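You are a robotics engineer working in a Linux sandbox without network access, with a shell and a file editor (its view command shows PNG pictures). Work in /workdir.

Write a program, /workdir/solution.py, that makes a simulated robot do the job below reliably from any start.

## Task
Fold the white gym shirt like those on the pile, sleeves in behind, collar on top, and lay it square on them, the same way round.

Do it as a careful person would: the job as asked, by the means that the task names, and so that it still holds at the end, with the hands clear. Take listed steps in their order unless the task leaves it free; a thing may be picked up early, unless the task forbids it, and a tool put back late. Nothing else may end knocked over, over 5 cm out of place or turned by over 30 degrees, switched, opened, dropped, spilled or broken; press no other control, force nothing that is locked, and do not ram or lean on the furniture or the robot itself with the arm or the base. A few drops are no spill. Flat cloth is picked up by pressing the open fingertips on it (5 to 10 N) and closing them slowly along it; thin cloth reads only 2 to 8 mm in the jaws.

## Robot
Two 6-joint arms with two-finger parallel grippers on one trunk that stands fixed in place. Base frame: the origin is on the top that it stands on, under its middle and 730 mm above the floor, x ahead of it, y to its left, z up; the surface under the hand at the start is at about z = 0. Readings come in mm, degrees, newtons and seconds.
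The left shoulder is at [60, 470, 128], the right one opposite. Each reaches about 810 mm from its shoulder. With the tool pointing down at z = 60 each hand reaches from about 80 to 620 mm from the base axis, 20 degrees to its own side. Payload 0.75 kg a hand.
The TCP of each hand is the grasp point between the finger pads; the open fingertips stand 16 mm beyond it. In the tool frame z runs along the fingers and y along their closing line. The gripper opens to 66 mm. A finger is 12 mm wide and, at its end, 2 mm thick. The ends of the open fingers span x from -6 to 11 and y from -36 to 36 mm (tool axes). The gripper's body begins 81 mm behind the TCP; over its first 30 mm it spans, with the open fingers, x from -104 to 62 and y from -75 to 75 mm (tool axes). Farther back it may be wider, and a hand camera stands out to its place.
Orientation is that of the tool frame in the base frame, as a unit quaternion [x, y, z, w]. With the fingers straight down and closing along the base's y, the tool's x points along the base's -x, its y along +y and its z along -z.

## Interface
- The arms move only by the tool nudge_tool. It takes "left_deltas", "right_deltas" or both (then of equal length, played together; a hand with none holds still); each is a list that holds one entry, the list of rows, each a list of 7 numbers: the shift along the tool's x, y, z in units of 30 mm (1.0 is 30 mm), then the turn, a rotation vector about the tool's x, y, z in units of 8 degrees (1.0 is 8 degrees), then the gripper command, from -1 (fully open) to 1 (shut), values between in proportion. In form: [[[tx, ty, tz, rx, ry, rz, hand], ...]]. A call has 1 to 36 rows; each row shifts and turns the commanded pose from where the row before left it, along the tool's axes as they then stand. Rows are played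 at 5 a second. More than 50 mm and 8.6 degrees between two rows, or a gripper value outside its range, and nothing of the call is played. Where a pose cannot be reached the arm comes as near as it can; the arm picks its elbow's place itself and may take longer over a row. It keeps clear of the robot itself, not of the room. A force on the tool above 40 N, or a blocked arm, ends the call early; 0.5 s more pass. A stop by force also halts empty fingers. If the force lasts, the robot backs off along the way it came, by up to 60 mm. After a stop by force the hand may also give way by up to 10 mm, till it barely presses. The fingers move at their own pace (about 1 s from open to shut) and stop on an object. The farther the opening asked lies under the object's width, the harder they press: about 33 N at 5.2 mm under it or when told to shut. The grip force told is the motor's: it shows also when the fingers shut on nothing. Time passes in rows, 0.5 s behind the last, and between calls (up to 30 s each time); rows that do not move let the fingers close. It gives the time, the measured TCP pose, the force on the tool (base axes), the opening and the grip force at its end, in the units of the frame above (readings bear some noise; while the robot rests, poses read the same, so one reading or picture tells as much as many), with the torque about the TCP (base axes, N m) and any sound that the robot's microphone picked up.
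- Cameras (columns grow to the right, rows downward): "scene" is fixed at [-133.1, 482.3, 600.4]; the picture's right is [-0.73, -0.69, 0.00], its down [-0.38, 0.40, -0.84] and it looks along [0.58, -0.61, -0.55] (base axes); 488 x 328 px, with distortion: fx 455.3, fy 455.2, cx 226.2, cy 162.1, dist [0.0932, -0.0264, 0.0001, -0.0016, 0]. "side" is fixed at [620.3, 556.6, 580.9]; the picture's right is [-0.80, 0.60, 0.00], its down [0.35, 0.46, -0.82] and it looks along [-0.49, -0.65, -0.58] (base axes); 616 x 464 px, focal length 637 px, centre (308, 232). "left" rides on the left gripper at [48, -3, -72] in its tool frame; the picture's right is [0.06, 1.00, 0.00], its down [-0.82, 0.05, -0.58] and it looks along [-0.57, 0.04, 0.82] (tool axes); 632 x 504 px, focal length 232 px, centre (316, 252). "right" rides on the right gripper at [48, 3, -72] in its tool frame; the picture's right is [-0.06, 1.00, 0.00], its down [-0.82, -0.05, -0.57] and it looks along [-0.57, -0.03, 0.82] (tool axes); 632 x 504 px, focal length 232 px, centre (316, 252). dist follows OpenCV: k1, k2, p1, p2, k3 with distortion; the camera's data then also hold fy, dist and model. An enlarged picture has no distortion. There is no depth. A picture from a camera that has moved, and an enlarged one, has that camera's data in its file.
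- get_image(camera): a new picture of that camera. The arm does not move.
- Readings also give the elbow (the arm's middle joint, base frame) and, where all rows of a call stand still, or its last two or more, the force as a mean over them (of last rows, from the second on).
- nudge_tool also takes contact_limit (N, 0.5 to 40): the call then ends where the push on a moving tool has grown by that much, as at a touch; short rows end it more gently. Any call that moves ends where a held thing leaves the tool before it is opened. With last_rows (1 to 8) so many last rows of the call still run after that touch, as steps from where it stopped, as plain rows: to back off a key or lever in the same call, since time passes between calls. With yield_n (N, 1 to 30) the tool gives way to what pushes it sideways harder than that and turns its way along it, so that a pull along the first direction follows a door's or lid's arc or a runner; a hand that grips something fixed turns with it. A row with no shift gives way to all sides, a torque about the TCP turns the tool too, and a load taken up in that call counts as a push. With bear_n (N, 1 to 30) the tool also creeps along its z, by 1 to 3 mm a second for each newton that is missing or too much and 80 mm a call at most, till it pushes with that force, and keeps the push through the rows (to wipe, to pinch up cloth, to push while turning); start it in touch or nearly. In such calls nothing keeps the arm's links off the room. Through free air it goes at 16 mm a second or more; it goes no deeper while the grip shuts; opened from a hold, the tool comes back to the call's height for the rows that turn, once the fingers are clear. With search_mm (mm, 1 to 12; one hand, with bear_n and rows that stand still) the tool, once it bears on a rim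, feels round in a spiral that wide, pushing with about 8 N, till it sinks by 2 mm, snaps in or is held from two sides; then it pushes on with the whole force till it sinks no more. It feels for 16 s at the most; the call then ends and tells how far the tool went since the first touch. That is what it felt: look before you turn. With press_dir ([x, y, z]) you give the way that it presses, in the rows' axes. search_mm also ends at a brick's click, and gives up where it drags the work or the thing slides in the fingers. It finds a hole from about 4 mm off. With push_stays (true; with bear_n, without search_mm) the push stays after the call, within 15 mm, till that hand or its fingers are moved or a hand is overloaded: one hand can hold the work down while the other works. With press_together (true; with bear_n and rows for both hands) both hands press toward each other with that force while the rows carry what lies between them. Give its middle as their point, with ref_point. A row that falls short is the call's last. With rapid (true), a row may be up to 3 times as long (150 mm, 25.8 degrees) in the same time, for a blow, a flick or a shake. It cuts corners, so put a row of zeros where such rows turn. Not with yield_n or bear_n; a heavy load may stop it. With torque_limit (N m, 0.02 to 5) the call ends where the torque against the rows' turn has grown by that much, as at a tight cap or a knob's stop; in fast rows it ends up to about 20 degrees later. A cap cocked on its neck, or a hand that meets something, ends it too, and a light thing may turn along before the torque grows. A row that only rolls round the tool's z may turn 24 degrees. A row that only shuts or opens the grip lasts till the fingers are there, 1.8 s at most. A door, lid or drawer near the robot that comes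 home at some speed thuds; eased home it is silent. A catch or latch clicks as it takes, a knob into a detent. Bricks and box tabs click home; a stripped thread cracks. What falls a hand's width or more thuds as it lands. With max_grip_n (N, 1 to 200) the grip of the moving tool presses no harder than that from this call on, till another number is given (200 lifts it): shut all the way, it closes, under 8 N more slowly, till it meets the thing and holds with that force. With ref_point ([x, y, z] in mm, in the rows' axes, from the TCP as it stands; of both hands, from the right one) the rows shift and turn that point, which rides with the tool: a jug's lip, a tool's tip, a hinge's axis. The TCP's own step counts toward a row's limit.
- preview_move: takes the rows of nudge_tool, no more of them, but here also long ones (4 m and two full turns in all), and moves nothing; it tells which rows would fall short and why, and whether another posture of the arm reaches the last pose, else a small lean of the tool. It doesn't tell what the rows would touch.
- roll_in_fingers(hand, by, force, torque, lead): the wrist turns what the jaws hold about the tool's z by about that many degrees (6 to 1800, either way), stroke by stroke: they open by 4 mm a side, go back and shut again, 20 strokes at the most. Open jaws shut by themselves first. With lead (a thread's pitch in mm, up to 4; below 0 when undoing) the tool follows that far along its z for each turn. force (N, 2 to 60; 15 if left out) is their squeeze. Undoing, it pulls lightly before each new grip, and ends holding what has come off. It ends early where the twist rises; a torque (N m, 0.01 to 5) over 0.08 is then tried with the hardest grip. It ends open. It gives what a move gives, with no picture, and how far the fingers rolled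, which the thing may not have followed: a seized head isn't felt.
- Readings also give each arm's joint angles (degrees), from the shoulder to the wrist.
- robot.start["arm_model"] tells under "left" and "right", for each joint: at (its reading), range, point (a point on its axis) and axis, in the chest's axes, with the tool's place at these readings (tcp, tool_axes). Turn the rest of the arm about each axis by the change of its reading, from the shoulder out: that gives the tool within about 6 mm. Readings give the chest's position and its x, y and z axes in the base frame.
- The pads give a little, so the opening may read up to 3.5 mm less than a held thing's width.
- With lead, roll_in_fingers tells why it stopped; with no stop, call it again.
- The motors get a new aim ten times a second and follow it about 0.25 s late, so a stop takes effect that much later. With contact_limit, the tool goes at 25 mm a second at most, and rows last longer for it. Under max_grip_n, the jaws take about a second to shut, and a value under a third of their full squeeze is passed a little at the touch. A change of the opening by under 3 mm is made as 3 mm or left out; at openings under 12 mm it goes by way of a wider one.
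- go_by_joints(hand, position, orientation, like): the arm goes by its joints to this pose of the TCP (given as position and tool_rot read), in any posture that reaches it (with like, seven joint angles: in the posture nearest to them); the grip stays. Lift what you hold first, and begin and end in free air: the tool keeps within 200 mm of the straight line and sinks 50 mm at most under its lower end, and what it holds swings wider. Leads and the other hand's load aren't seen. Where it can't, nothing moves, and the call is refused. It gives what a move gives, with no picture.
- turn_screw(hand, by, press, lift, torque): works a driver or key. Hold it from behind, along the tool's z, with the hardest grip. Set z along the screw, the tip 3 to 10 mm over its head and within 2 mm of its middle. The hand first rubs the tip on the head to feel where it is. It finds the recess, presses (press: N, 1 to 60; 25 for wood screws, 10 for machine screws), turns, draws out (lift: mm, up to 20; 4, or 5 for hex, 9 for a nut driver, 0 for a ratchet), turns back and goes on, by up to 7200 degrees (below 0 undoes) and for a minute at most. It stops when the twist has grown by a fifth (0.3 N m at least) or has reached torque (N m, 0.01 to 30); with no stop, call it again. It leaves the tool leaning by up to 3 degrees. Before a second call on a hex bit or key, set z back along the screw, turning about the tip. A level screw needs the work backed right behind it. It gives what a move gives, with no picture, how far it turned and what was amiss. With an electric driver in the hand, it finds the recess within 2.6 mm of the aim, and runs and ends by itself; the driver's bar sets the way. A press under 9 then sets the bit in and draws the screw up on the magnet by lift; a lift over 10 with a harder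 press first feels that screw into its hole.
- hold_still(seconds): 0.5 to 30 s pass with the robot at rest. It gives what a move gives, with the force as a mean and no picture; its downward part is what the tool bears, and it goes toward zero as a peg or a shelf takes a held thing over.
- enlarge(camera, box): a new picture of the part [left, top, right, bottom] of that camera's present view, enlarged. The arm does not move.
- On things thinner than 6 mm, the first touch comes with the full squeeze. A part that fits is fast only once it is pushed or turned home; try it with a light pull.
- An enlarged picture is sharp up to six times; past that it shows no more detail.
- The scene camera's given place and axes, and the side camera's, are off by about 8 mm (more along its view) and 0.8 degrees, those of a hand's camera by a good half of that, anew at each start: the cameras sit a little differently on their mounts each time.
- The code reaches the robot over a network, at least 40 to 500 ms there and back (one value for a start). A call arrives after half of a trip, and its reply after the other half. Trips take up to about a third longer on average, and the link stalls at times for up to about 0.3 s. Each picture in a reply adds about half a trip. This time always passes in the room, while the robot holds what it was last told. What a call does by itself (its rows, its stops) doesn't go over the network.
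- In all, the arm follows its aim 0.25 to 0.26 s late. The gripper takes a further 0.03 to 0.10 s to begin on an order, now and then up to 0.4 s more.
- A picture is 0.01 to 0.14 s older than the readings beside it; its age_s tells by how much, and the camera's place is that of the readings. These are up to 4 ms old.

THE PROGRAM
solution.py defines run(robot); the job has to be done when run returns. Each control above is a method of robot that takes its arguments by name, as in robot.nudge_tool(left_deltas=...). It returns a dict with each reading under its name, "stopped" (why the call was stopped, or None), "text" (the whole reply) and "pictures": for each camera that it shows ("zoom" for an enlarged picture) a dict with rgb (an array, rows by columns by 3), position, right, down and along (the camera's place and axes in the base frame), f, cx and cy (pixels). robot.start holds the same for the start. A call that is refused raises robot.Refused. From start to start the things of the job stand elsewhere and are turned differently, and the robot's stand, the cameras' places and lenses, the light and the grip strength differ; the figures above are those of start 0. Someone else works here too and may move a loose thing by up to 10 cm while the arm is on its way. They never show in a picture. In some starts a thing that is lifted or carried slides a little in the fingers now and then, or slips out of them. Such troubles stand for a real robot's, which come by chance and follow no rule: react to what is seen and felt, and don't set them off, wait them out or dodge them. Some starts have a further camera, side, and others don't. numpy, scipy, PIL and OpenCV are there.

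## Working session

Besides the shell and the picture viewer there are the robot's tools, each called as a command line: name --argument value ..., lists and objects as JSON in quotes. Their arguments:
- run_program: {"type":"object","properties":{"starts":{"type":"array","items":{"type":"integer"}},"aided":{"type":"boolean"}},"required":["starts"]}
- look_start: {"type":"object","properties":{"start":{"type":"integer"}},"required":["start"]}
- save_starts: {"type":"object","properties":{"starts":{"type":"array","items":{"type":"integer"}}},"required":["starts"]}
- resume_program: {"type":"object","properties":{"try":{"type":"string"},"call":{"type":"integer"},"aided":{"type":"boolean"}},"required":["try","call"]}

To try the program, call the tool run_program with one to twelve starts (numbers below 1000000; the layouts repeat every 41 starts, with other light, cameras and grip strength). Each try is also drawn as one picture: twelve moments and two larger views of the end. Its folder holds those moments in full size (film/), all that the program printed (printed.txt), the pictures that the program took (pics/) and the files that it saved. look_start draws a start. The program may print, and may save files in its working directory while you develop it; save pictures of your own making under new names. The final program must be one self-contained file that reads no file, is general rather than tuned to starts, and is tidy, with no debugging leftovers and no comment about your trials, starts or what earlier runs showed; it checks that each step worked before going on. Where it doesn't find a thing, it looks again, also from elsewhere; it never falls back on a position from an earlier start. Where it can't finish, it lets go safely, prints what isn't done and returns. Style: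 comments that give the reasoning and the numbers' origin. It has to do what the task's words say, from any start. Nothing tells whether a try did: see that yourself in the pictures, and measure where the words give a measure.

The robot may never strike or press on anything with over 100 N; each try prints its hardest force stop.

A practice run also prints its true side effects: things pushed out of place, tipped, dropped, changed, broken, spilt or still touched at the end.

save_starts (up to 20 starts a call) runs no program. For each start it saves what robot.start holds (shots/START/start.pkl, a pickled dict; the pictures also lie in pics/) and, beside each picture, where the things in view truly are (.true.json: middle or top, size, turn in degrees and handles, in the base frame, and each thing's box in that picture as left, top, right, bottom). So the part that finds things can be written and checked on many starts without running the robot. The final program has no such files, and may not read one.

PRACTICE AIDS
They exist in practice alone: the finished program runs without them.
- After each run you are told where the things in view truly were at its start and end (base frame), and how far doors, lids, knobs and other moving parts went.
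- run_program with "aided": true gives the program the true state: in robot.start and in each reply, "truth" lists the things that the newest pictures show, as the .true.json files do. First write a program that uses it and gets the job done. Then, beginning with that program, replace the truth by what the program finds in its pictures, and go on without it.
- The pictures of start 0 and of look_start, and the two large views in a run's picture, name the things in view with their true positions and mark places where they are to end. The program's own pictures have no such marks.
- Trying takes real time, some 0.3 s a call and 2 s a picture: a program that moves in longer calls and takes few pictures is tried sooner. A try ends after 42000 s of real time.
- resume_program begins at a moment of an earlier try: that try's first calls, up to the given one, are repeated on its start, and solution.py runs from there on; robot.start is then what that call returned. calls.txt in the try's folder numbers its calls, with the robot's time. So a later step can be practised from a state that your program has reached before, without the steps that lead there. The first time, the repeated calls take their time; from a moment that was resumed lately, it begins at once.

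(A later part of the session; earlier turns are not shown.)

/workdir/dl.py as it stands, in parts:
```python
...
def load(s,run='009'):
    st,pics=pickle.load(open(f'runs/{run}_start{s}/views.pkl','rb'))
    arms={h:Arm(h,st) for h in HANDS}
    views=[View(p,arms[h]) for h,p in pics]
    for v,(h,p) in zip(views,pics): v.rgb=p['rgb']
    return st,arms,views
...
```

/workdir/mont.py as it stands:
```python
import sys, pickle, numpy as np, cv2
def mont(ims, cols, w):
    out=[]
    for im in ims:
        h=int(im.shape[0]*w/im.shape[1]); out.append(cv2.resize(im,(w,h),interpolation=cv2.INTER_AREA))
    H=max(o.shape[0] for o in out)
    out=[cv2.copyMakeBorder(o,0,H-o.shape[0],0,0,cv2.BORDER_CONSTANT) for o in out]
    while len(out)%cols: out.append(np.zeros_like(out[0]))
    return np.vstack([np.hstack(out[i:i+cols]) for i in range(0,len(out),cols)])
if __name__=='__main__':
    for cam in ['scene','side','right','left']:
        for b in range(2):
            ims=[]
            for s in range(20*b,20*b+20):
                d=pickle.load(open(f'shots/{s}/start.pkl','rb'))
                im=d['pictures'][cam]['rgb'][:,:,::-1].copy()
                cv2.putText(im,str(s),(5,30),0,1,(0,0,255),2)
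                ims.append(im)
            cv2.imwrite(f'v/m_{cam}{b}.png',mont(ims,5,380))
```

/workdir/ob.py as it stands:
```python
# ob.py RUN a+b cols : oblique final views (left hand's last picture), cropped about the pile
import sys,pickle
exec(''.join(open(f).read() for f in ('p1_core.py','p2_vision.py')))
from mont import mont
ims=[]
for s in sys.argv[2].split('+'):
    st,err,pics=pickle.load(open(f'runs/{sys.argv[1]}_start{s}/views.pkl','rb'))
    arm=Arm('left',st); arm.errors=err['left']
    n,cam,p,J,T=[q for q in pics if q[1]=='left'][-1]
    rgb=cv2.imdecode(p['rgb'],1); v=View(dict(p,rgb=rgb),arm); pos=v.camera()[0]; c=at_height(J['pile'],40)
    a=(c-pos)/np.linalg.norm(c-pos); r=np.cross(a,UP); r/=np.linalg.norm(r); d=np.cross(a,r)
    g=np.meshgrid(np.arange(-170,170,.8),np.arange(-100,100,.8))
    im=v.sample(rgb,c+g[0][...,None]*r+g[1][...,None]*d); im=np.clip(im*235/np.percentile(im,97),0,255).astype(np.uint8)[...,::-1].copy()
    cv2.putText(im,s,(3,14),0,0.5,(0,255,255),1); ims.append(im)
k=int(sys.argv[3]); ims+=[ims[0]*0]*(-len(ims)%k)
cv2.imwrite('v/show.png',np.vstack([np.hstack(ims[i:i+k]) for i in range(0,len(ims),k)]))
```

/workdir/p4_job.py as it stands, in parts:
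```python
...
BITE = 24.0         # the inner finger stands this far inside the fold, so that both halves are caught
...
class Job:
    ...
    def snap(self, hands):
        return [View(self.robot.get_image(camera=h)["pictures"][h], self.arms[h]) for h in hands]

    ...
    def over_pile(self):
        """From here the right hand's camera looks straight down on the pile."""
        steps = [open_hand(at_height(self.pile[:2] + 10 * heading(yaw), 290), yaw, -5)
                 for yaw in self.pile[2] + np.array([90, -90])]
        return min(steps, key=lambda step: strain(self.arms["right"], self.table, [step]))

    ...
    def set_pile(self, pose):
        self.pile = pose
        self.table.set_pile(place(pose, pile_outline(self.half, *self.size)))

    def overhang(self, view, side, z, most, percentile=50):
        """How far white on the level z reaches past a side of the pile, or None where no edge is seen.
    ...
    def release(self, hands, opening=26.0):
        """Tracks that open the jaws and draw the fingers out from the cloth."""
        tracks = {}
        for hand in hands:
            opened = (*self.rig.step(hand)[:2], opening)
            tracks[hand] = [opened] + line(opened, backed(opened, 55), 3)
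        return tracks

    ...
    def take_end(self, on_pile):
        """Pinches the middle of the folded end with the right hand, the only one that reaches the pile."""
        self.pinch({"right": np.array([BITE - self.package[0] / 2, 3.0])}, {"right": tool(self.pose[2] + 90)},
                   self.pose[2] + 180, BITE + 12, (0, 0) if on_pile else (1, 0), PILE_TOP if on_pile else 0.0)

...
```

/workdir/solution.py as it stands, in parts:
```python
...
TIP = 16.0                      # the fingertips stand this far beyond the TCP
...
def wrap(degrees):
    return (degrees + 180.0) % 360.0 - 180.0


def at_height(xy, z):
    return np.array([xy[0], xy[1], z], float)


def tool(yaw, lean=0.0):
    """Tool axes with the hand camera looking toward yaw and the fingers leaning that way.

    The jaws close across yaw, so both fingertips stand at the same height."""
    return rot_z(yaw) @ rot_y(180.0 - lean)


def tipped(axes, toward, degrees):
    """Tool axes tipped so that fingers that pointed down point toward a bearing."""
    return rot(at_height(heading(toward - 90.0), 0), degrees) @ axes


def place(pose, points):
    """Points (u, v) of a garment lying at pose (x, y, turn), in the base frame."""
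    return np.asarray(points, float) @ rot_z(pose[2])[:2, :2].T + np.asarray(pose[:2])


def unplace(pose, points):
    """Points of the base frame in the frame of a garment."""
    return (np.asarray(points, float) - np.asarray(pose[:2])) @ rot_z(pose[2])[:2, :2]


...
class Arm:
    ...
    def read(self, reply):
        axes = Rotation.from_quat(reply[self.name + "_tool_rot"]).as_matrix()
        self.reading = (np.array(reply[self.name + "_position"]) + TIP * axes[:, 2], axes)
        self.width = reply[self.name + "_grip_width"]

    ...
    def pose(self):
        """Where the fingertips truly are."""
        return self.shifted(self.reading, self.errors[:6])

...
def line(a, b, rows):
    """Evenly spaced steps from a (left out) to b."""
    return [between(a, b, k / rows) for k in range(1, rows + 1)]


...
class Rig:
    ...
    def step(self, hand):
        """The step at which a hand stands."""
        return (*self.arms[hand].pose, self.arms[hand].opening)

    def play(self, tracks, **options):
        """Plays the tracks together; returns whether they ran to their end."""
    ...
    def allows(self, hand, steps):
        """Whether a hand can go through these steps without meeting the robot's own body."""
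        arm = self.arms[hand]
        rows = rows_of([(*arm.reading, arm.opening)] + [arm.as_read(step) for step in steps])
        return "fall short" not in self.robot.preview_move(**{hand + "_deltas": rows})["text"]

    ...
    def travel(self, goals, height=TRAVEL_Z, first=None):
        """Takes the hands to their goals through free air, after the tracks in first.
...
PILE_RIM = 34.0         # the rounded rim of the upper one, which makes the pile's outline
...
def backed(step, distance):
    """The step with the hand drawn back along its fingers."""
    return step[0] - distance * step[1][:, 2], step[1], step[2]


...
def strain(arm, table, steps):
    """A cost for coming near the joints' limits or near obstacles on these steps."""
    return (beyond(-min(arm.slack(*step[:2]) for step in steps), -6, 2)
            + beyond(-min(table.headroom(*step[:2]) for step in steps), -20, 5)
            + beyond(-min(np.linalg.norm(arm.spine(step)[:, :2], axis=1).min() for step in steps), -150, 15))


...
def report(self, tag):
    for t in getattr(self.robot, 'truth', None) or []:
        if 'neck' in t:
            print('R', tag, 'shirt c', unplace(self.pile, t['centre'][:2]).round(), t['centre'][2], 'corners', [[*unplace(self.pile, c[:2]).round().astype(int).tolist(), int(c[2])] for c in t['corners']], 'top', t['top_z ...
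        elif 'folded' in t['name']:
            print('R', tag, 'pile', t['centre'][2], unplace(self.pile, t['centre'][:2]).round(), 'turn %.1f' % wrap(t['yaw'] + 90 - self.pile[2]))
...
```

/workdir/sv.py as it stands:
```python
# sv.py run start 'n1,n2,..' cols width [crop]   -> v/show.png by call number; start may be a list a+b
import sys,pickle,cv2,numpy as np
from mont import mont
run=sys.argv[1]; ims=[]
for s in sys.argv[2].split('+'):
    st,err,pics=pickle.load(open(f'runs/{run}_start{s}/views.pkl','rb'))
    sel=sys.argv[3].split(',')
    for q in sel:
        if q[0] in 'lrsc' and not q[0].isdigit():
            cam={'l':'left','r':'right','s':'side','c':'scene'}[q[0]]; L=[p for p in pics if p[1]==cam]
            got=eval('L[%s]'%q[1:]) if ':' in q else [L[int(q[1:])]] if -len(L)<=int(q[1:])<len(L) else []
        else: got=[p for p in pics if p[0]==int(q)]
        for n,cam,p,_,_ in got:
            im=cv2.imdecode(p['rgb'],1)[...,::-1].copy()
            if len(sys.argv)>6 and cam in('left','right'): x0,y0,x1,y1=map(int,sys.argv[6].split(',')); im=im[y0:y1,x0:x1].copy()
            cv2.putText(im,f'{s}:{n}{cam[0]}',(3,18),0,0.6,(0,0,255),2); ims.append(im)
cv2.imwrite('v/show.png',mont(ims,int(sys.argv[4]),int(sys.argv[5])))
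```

View /workdir/v/show.png

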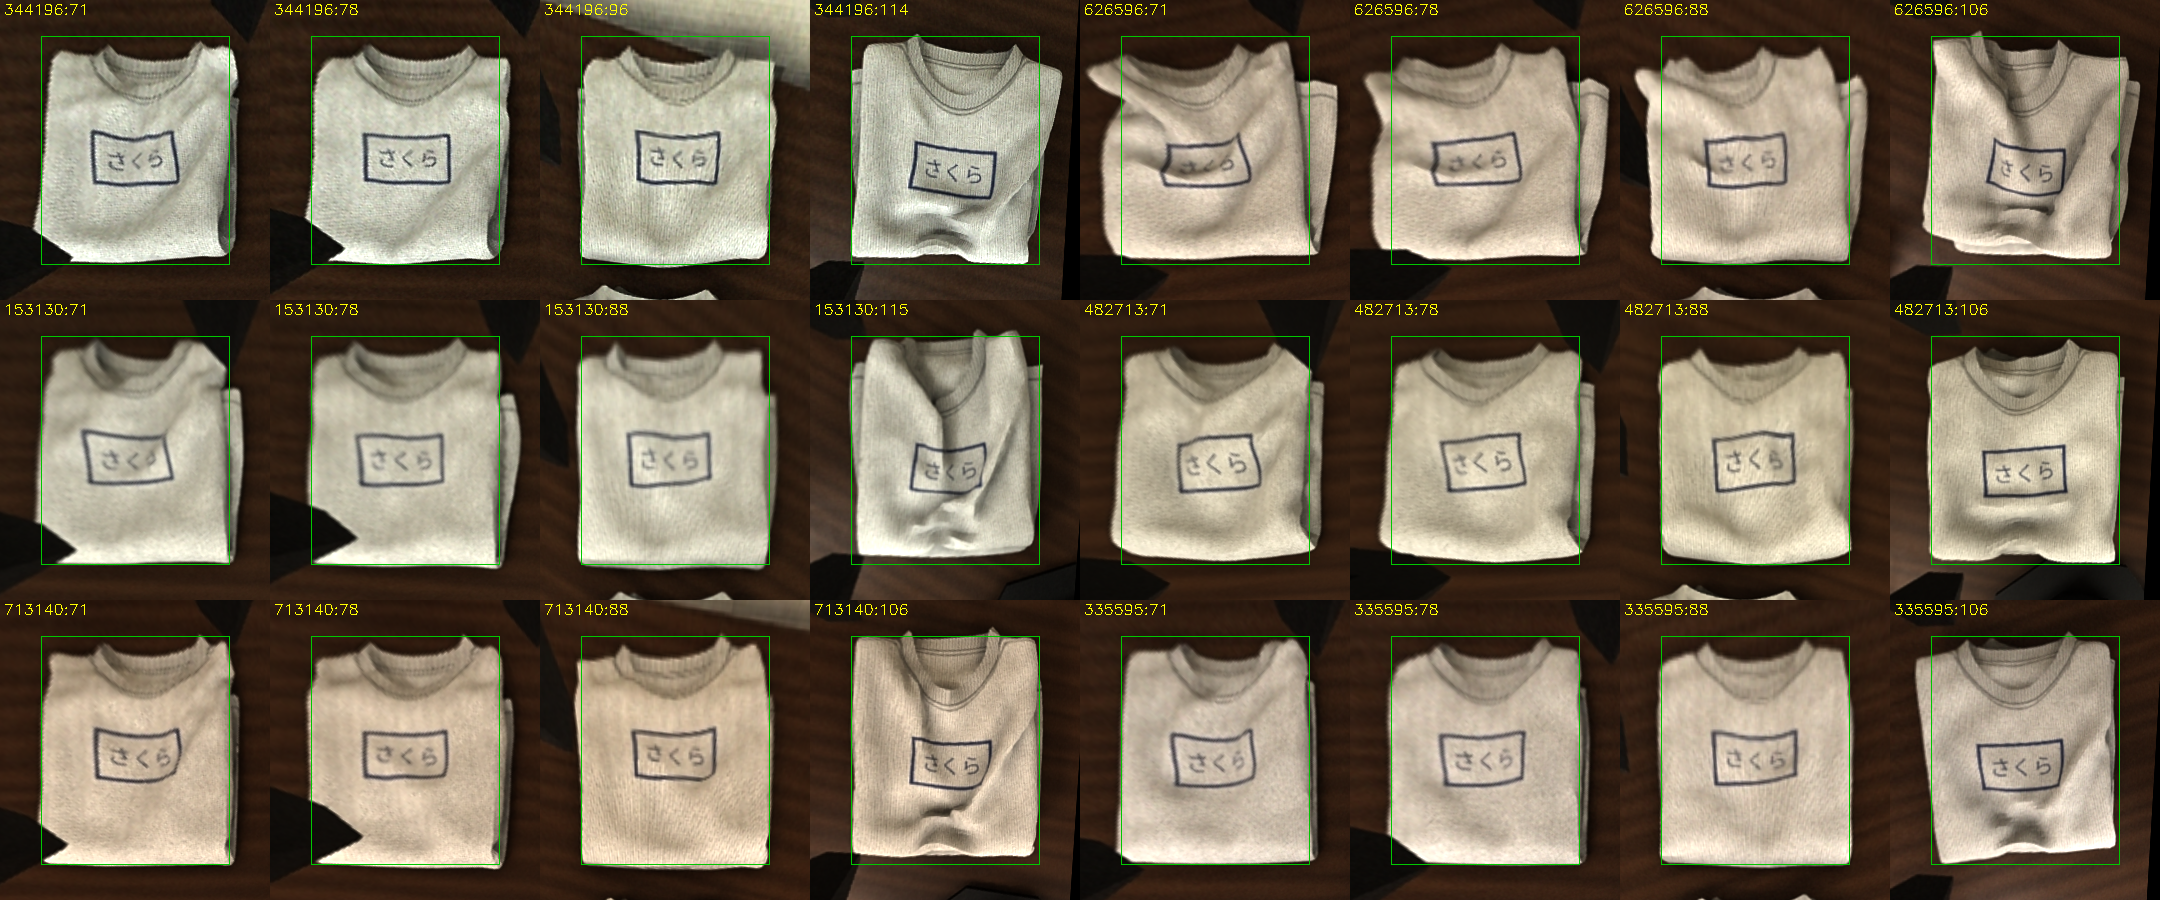

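```bash
cd /workdir && python3 ob.py 039 344196+626596+153130+482713+713140+335595+70708+332269+211732 3 && cat t_a.py tx.sh ty.sh rb.py rw.py; python3 - <<'E'
import pickle
st,err,pics=pickle.load(open('/workdir/runs/039_start482713/views.pkl','rb'))
print(pics[-1][-1])
E
```

```text
def test(job, s):
    self = job; arm = self.arms['right']; P.update(X)
    grip = np.array([P['pin'] - self.package[0] / 2, P['pinv']])
    self.pinch({"right": grip}, {"right": self.hold(self.pose[2], P['tilt'])}, self.pose[2] + 180, P['pin'] + P['pout'], False)
    rim, end = self.size[0] / 2, P['endu'] - self.package[0] / 2
    start, v0 = unplace(self.pile, arm.pose[0][:2]); t0 = self.pose[2]
    def over(u, z, tilt):
        k = np.clip((start - 25 - u) / 120, 0, 1)
        return at_height(place(self.pile, (u, v0 + k * (P['pinv'] + 3 - v0))), z), self.hold(t0 + k * (self.pile[2] - t0), tilt), 0.0
    def pull(*corners):
        track = [self.rig.step("right")]
        for corner in corners: track += line(track[-1], corner, int(np.linalg.norm(corner[0] - track[-1][0]) / P.get('pace', 28)) + 1)
        self.rig.play({"right": track[1:]})
    def see(tag):
        self.snap(['right']); print('TIP', unplace(self.pile, arm.pose[0][:2]), arm.pose[0][2]); self.report(tag)
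    see('pinched')
    for k, leg in enumerate(P['path']):
        pull(*[over(eval(u, dict(s=start, r=rim, e=end)), z, t) for u, z, t in leg]); see('leg%d' % k)
    self.rig.play(self.release(["right"], 30.0))
    self.finish()
#!/bin/bash
# tx.sh 'dict(...)' [script] [states]
cd /workdir; (echo "X=$1; print(X)"; cat ${2:-t_a.py}) > t_.py; python3 rb.py t_.py ${3:-024:709:90 024:618:90}
#!/bin/bash
cd /workdir; for d in $(ls -d runs/0* | tail -$1); do echo $d $(cat $d/printed.txt); grep -E "^TIP|^R .* shirt|^R end pile 31|PINCH|END|Trace|Error|stopped|AGAIN|Not done" $d/log.txt | sed 's/  */ /g' | cut -c1-180; done
# rb.py script.py RUN:START:CALL ...  -> solution.py that resumes with the job's state (that of the next picture) and runs test(job, start)
import sys,pickle,zlib,base64,os
parts=('p1_core.py','p2_vision.py','p3_plan.py','p4_job.py')
src=''.join(open(f).read() for f in parts); exec(src)
states={}
for a in sys.argv[2:]:
    run,s,n=a.split(':'); cache=f'v/st_{run}_{s}_{n}.pkl'
    if not os.path.exists(cache):
        st,err,pics=pickle.load(open(f'runs/{run}_start{s}/views.pkl','rb'))
        arms={h:Arm(h,st) for h in HANDS}
        for h in HANDS: arms[h].errors=err[h]
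        views=[View(dict(p[2],rgb=cv2.imdecode(p[2]['rgb'],1)),arms[p[1]]) for p in pics[:12]]
        table=Table(views,[a.shoulder for a in arms.values()])
        J=[p for p in pics if p[0]>int(n)][0][3]; key=[p for p in pics if p[0]==int(n)][0][2]['position']
        st={k:v for k,v in st.items() if k not in('truth','text')}; st['pictures']={k:{a:(b.tolist() if hasattr(b,'tolist') else b) for a,b in p.items() if a!='rgb'} for k,p in st['pictures'].items()}
        pickle.dump((key,st,err,J,table.fixed,table.top,table.far),open(cache,'wb'))
    states[int(s)]=pickle.load(open(cache,'rb'))
blob=base64.b64encode(zlib.compress(pickle.dumps(states))).decode()
src+=f'''
import pickle,zlib,base64
STATE=pickle.loads(zlib.decompress(base64.b64decode({blob!r})))
{open(sys.argv[1]).read()}
def run(robot):
    here=next(iter(robot.start['pictures'].values()))['position']
    s=min(STATE,key=lambda k:np.linalg.norm(STATE[k][0]-here)); _,st,err,J,fixed,top,far=STATE[s]; print('state',s)
    for p in st['pictures'].values():
        for k in ('position','right','down','along'): p[k]=np.array(p[k])
    robot.start=st; job=Job(robot); robot.job=job
    r=robot.hold_still(seconds=0.5)
    for h,a in job.arms.items(): a.errors=err[h]; a.read(r); a.opening=0.0 if a.width<12 else min(round(a.width),OPEN)
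    for k,v in J.items(): setattr(job,k,v)
    job.radius=12.0 if job.package is not None else 2+2.5*sum(q is not None for q in job.sides); job.table=Table.__new__(Table); job.table.fixed=fixed; job.table.top=top; job.table.far=far
    job.set_pile(job.pile)
    try: test(job,s)
    except Trouble as t: print('Not done:',t)
'''+open('dev.py').read().replace("pickle.dump((robot.start,","pickle.dump((spy.start,")
open('solution.py','w').write(src)
# rw.py dir:sel,sel dir:sel ... cols -> rectified top views on the pile from any runs
import sys,pickle,glob
exec(''.join(open(f).read() for f in ('p1_core.py','p2_vision.py')))
from mont import mont
ims=[]
for a in sys.argv[1:-1]:
    d,sel=a.split(':'); d=glob.glob(f'runs/{d}*')[0]
    st,err,pics=pickle.load(open(f'{d}/views.pkl','rb')); arm=Arm('right',st if 'arm_model' in st and 'right' in st['pictures'] else pickle.load(open(f"shots/{d.split('start')[1]}/start.pkl",'rb'))); arm.errors=err['right']
    for q in sel.split(','):
        n,cam,p,J,T=[p for p in pics if p[1]=='right'][int(q)]
        rgb=cv2.imdecode(p['rgb'],1); v=View(dict(p,rgb=rgb),arm)
        g=np.stack(np.meshgrid(np.arange(170,-170,-1.),np.arange(170,-170,-1.),indexing='ij'),-1)
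        im=v.sample(rgb,np.dstack([place(J['pile'],g),np.full(g.shape[:2],58)]))
        im=np.clip(im*235./np.percentile(im,97),0,255)/255; im=(255*im**1.4).astype(np.uint8)[...,::-1].copy()
        cv2.rectangle(im,(170-94,170-114),(170+94,170+114),(0,200,0),1); cv2.putText(im,f'{d[5:]}:{n}',(3,14),0,0.5,(0,255,255),1); ims.append(im)
cv2.imwrite('v/show.png',mont(ims,int(sys.argv[-1]),340))
[{'name': 'white gym shirt', 'centre': [262.0, -379.0, 55.0], 'corners': [[340.0, -267.0, 54.0], [164.0, -303.0, 47.0], [183.0, -482.0, 59.0], [386.0, -449.0, 53.0]], 'top_z': 81.0, 'own_corners': [[347.0, -314.0, 57.0], [339.0, -406.0, 54.0], [264.0, -391.0, 46.0], [300.0, -414.0, 56.0]], 'lies_open': 0.27, 'neck': [369.0, -357.0, 48.0]}]
```

View /workdir/v/show.png

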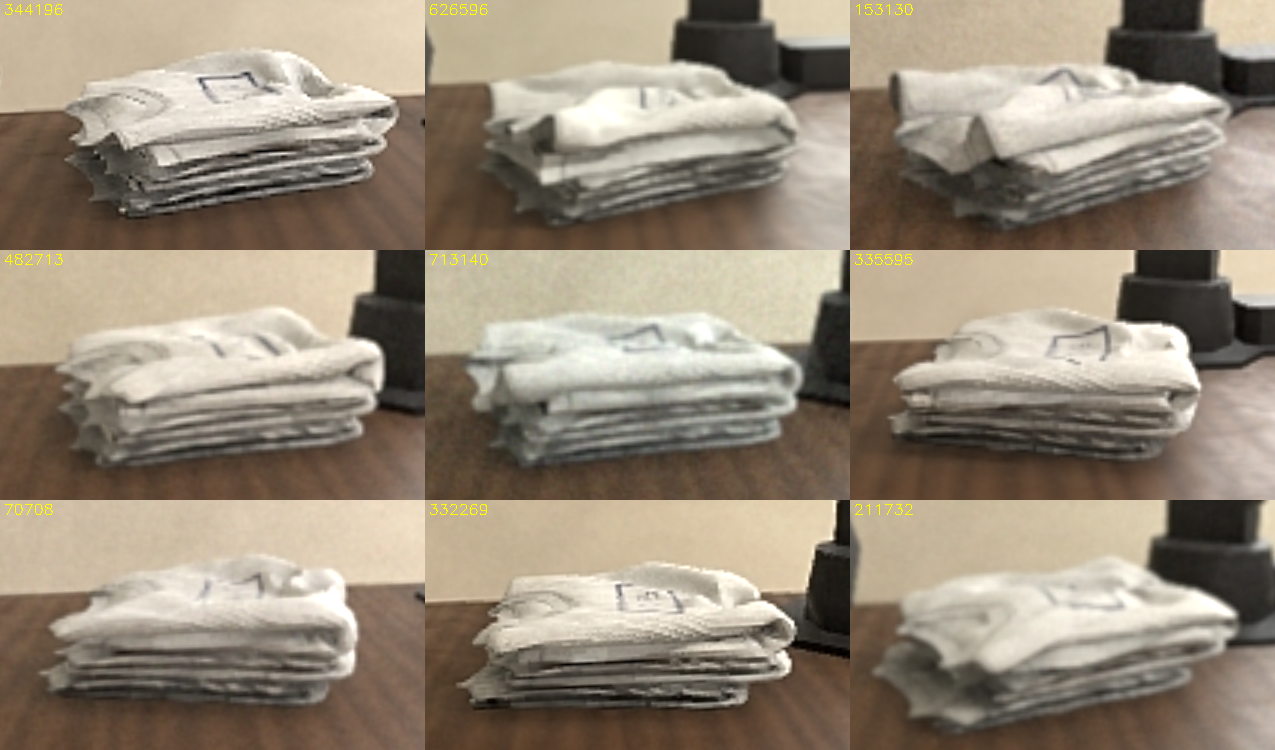

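```bash
cd /workdir && cp p4_job.py old_p4_run039.py && cat > t_a.py <<'E'
def test(job, s):
    self = job; arm = self.arms['right']; P = dict(bite=24, pace=28, adapt=0, back=18, endu=17, zend=(62, 54), tilt=18, ztop=85); P.update(X)
    globals()['BITE'] = P['bite']; self.pile0 = self.pile.copy()
    self.take_end(False)
    (start, aside), skew = unplace(self.pile, arm.pose[0][:2]), wrap(self.pose[2] - self.pile[2])
    rim, end = self.size[0] / 2, BITE - P['endu'] - self.package[0] / 2
    def over(u, z, tilt):
        left = np.interp(start - u, (25, 145), (1, 0)); turn = self.pile[2] + left * skew
        return at_height(place(self.pile, (u, 6 + left * (aside - 6))), z), tipped(tool(turn + 90), turn, tilt), 0.0
    def pull(*corners):
        track = [self.rig.step("right")]
        for corner in corners: track += line(track[-1], corner, int(np.linalg.norm(corner[0] - track[-1][0]) / P['pace']) + 1)
        self.rig.play({"right": track[1:]})
    def see(tag):
        v = self.snap(['right'])[0]; g = self.overhang(v, 2, PILE_RIM, 70) or 0.0
        print('TIP', unplace(self.pile0, arm.pose[0][:2]), '%.0f' % arm.pose[0][2], 'given %.1f' % g); keep, self.pile = self.pile, self.pile0; self.report(tag); self.pile = keep
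        return g
    pull(over(start - 12, P['ztop'], 8)); raised = 0
    for k, leg in enumerate(P['path']):
        pull(*[over(eval(u, dict(s=start, r=rim, e=end)), z + raised, P['tilt']) for u, z in leg]); g = see('leg%d' % k)
        if g > 7:
            self.drawn += g; self.set_pile(np.array([*place(self.pile, (-g, 0)), self.pile[2]])); raised = min(raised + P['adapt'], 60)
    for tilt, short in [(0, 0)] + [(-12, short) for short in range(0, 41, 8)]:
        tried = over(end + short - 6, 58, tilt)
        if strain(arm, self.table, [tried]) < 2 and self.rig.allows("right", [tried, backed(tried, 45)]): break
    print('nearest', end, tilt, short)
    pull(over(end + short, P['zend'][0], tilt))
    if P['back'] is not None: pull(over(end + short + P['back'], P['zend'][1], tilt))
    self.rig.travel({"right": self.over_pile()}, 140, self.release(["right"], 30.0))
    self.snap(['right']); self.pile = self.pile0; self.report('end')
E
cat > tx.sh <<'E'
#!/bin/bash
# tx.sh 'dict(...)' [script] [states]
cd /workdir; (echo "X=$1; print(X)"; cat ${2:-t_a.py}) > t_.py; python3 rb.py t_.py ${3:-039:40007:90 039:211732:93}
E
cat > ty.sh <<'E'
#!/bin/bash
cd /workdir; for d in $(ls -d runs/0* | tail -$1); do echo $d $(cat $d/printed.txt | head -1); grep -E "^TIP|^R end shirt|^R .* pile|PINCH|END|Trace|Error|stopped|AGAIN|Not done|nearest" $d/log.txt | sed -e 's/  */ /g' -e 's/^R [a-z0-9]* pile [0-9.]* /P/' | cut -c1-180 | tr '\n' '|' | sed -e 's/|TIP/\nTIP/g' -e 's/|R end/\nR end/'; echo; done
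E
./tx.sh "dict(path=[[('s-30',108),('r-30',108)],[('50',99)],[('20',90)],[('-10',82)],[('-40',76)],[('-65',72)]],adapt=40)"; python3 -c "import ast;ast.parse(open('solution.py').read())"
```

```text
(no output)
```

resume_program --try "039_start40007" --call 90 --aided true

```text
start 40007: the program ran to its end; ended at 176 s after 24 calls; force stops 0; side effects: none; picture: runs/040_start40007/film.png
truly, at the start (base frame, mm): white gym shirt middle [380.0, 185.0, 2.0], its own corners (two of the hem, then the upper outer ends) [[195.0, -33.0, 2.0], [115.0, 290.0, 2.0], [431.0, 457.0, 3.0], [552.0, -33.0, 3.0]], the middle of its top edge [577.0, 233.0, 2.0], 100% lying open; folded gym shirt middle [168.0, -194.0, 31.0], turned -120.0 degrees; folded gym shirt middle [171.0, -202.0, 10.0], turned -122.0 degrees; peg basket middle [312.0, 570.0, 35.0], turned -90.0 degrees
truly, at the end (base frame, mm): white gym shirt middle [167.0, -188.0, 53.0], its own corners (two of the hem, then the upper outer ends) [[259.0, -207.0, 55.0], [221.0, -274.0, 50.0], [210.0, -173.0, 51.0], [179.0, -245.0, 57.0]], the middle of its top edge [267.0, -231.0, 43.0], 28% lying open; folded gym shirt middle [168.0, -194.0, 31.0], turned -120.0 degrees; folded gym shirt middle [171.0, -202.0, 10.0], turned -122.0 degrees; peg basket middle [312.0, 570.0, 35.0], turned -90.0 degrees
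{'path': [[('s-30', 108), ('r-30', 108)], [('50', 99)], [('20', 90)], [('-10', 82)], [('-40', 76)], [('-65', 72)]], 'adapt': 40}
```

```bash
cd /workdir; ./ty.sh 1
```

```text
runs/040_start40007 {'path': [[('s-30', 108), ('r-30', 108)], [('50', 99)], [('20', 90)], [('-10', 82)], [('-40', 76)], [('-65', 72)]], 'adapt': 40}
PINCH {'right': 3.6}
TIP [83. 5.7] 109 given 0.0|P[-4. -2.] turn 0.3|P[ 3. -8.] turn -1.7
TIP [51.1 7.3] 107 given 0.0|P[-4. -2.] turn 0.3|P[ 3. -8.] turn -1.7
TIP [21.3 3.7] 91 given 1.9|P[-4. -2.] turn 0.3|P[ 3. -8.] turn -1.7
TIP [-9.7 5.9] 81 given 2.4|P[-4. -2.] turn 0.3|P[ 3. -8.] turn -1.7
TIP [-40.9 8. ] 76 given 1.9|P[-4. -2.] turn 0.3|P[ 3. -8.] turn -1.7
TIP [-64.7 6.3] 72 given 2.2|P[-4. -2.] turn 0.3|P[ 3. -8.] turn -1.7|nearest -103.12277819222015 -12 0
R end shirt c [-8. 2.] 53.0 corners [[-110, 90, 55], [-104, -90, 52], [81, -101, 53], [84, 102, 68]] top 80.0 neck [100. 16.] 43.0|P[-4. -2.] turn 0.3|P[ 3. -8.] turn -1.7|END t=176 wall=468|
```

```bash
cd /workdir && for s in 500501 631224; do echo "== $s"; grep -vE "^      [lr] tip|nudge_tool.*wall=[0-9]+$|pic left" runs/039_start$s/log.txt | sed -e 's/  */ /g' | cut -c1-170 | sed -n 8,48p; done; python3 sv.py 039 500501 'r6:14' 4 420; cp v/show.png v/a.png;  python3 sv.py 039 631224 'r6:18' 4 420; cp v/show.png v/b.png
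```

```text
== 500501
slide [117. 133.6 -7.7] -> [ 340. -104. 90.] {'left': array([375., 130.]), 'right': array([ 55., -50.])} 25
 hover left [-2.1 1.4] 1.00
 #21 pic right [[95, -31, 2], [140, 299, 2], [495, 337, 3], [426, -163, 3]] [548.0, 75.0, 2.0] 8.0
 hover right [0.5 0.1] 1.00
 #27 pic right [[496, -102, 2], [165, -90, 2], [85, 253, 2], [588, 241, 2]] [338.0, 335.0, 2.0] 7.0
measure [ 340. -104. 90. 0. 0. 0. 0. 0. 0.] -> [ 331.4 -100.4 88.7 0. 0. 0. 0. 0. 0. ] borne 0.99
fold left [567.6 225.4 2. ] [313.8 231.1 14. ] yaw -74 lean 10 roll 35 +0 slack 11 head 35
fold right [465. -85.4 2. ] [382.2 -83.5 14. ] yaw 89 lean 11 roll 18 +0 slack 22 head 33
 hover left [-3.5 -0.8] 1.00
 #30 pic right [[496, -102, 2], [165, -90, 2], [85, 253, 2], [588, 241, 2]] [338.0, 335.0, 2.0] 7.0
 hover right [-2.9 -0. ] 1.00
PINCH {'left': 2.4, 'right': 3.1}
 #39 pic right [[491, -94, 5], [174, -98, 2], [88, 248, 2], [572, 208, 1]] [344.0, 328.0, 2.0] 30.0
measure [ 331.4 -100.4 88.7 0. 0. 0. 0. 0. 0. ] -> [ 339. -102.8 89.5 0. 0. 0. 0. 0. 0. ] borne 0.69
AGAIN the cloth slips from the fingers
fold left [570.8 226.1 2. ] [317. 228.4 14. ] yaw -74 lean 19 roll 35 +0 slack -1 head 23
fold right [472.5 -86. 2. ] [389.6 -85.3 14. ] yaw 89 lean 11 roll 18 +0 slack 20 head 33
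 hover left [-15.7 -22. ] 0.53
 #42 pic right [[491, -94, 5], [174, -98, 2], [88, 248, 2], [572, 208, 1]] [344.0, 328.0, 2.0] 30.0
 hover right [-18. 6.9] 0.71
 #45 pic right [[491, -94, 5], [174, -98, 2], [88, 248, 2], [572, 208, 1]] [344.0, 328.0, 2.0] 30.0
measure [ 339. -102.8 89.5 0. 0. 0. 0. 0. 0. ] -> [ 339.5 -102.4 89.6 0. 0. 0. 0. 0. 0. ] borne 0.68
AGAIN the shirt does not stay where it is seen
fold left [570.8 226.9 2. ] [317. 228.8 14. ] yaw -74 lean 19 roll 35 +0 slack -1 head 23
fold right [473. -85.4 2. ] [390.1 -84.7 14. ] yaw 89 lean 11 roll 18 +0 slack 20 head 33
 hover left [-15.1 -23.1] 0.56
 #48 pic right [[491, -94, 5], [174, -98, 2], [88, 248, 2], [572, 208, 1]] [344.0, 328.0, 2.0] 30.0
 hover right [-18.5 7.9] 0.47
PINCH {'left': 0.0, 'right': 3.1}
PINCH {'left': 0.0}
PINCH {'left': 0.0}
 #67 pic right [[482, -95, 2], [174, -99, 2], [88, 248, 2], [571, 212, 1]] [343.0, 328.0, 2.0] 28.0
measure [ 339.5 -102.4 89.6 0. 0. 0. 0. 0. 0. ] -> [ 340.8 -102. 89.8 0. 0. 0. 0. 0. 0. ] borne 0.62
AGAIN the cloth cannot be pinched
fold left [570.6 228.3 2. ] [316.8 229.1 14. ] yaw -74 lean 19 roll 35 +0 slack -1 head 23
fold right [474.1 -84.4 2. ] [391.2 -84.2 14. ] yaw 89 lean 11 roll 18 +0 slack 19 head 33
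 hover left [-15.6 -22.1] 0.59
 #70 pic right [[482, -95, 2], [174, -99, 2], [88, 248, 2], [571, 212, 1]] [343.0, 328.0, 2.0] 28.0
 hover right [-22.9 3.5] 0.77
 #73 pic right [[482, -95, 2], [174, -99, 2], [88, 248, 2], [571, 212, 1]] [343.0, 328.0, 2.0] 28.0
measure [ 340.8 -102. 89.8 0. 0. 0. 0. 0. 0. ] -> [ 340.7 -102. 89.9 0. 0. 0. 0. 0. 0. ] borne 0.63
== 631224
slide [110. 115.5 -7.9] -> [ 340. -112. 90.] {'left': array([375., 130.]), 'right': array([ 65., -20.])} 25
 hover left [-1.6 -0.1] 1.00
 #21 pic right [[87, -49, 2], [132, 281, 2], [487, 319, 3], [419, -181, 3]] [540.0, 57.0, 2.0] 8.0
 hover right [1.2 0.7] 1.00
 #27 pic right [[496, -113, 2], [168, -100, 2], [89, 241, 2], [589, 227, 2]] [340.0, 323.0, 2.0] 7.0
measure [ 340. -112. 90. 0. 0. 0. 0. 0. 0.] -> [ 335.1 -112.1 88.7 0. 0. 0. 0. 0. 0. ] borne 1.00
fold right [467.4 -97.1 2. ] [393.5 -95.4 14. ] yaw 89 lean 11 roll 35 +0 slack 16 head 43
 #29 pic right [[496, -113, 2], [168, -100, 2], [89, 241, 2], [589, 227, 2]] [340.0, 323.0, 2.0] 7.0
 hover right [-3.6 0.2] 1.00
PINCH {'right': 4.2}
 #37 pic right [[395, -115, 18], [170, -104, 2], [92, 243, 2], [585, 190, 1]] [349.0, 314.0, 2.0] 32.0
measure [ 335.1 -112.1 88.7 0. 0. 0. 0. 95. 95. ] -> [ 335.3 -113.4 88.1 0. 3.8 0. 0. 96.4 102.4] borne 0.70
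stray 6864.0
stray 13616.0
tuck left [ 293.6 -211.4]
fold left [556.1 173.1 2. ] [343.5 180. 14. ] yaw -59 lean 9 roll 35 +0 slack 12 head 31
PINCH {'left': 2.5}
 #48 pic right [[454, -122, 3], [169, -104, 2], [94, 246, 2], [338, 184, 18]] [352.0, 312.0, 2.0] 28.0
measure [ 335.3 -113.4 88.1 0. 3.8 0. 0. 95. 95. ] -> [ 333.2 -114.7 87.5 0. 5.5 0. 0. 140.7 98.5] borne 0.90
AGAIN a part of the side stays outside its crease
stray 560.0
fold left [120.2 226. 2. ] [379.6 214.5 14. ] yaw 90 lean 4 roll 35 +0 slack 21 head 50
fold right [202.3 -90.8 2. ] [320. -96.1 14. ] yaw -90 lean 4 roll 35 +0 slack 23 head 50
 hover left [-2.9 0.8] 1.00
 #51 pic right [[454, -122, 3], [169, -104, 2], [94, 246, 2], [338, 184, 18]] [352.0, 312.0, 2.0] 28.0
 hover right [1.3 3.1] 1.00
PINCH {'left': 3.5, 'right': 3.5}
 #59 pic right [[465, -123, 2], [323, -110, 17], [403, 225, 18], [330, 176, 13]] [340.0, 309.0, 2.0] 25.0
measure [ 333.2 -114.7 87.5 0. 5.5 72.1 93.2 140.7 98.5] -> [ 331.9 -127.8 89. 6.5 8.6 75.5 85.7 146.1 98.4] borne 1.00
stray 0.0
 #61 pic right [[465, -123, 2], [323, -110, 17], [403, 225, 18], [330, 176, 13]] [340.0, 309.0, 2.0] 25.0
pile [ 398.5 -394.4 26.1] -> [ 400.3 -395.2 26. ]
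slide [ 331.9 -127.8 89. ] -> [580. -8. 180.] {'left': array([405., 0.]), 'right': array([75., 0.])} 23
 hover left [-1.3 -0.8] 0.94
 #64 pic right [[465, -123, 2], [323, -110, 17], [403, 225, 18], [330, 176, 13]] [340.0, 309.0, 2.0] 25.0
 hover right [0.4 0.4] 0.91
 #70 pic right [[571, 142, 8], [555, -27, 16], [220, 63, 17], [273, -8, 13]] [138.0, -2.0, 2.0] 24.0
measure [580. -8. 180. 6.5 8.6 75.5 85.7 146.1 98.4] -> [578. -13. 178.5 11.2 9.5 83.4 82.8 154.7 93.6] borne 0.99
fold right [164.7 -69.3 2. ] [576.7 -90.9 24. ] yaw -89 lean 20 roll 0 +10 slack 9 head 52
fold left [172.4 75. 2. ] [577. 75.6 24. ] yaw 89 lean 20 roll 0 +20 slack 10 head 43
 #72 pic right [[571, 142, 8], [555, -27, 16], [220, 63, 17], [273, -8, 13]] [138.0, -2.0, 2.0] 24.0
```

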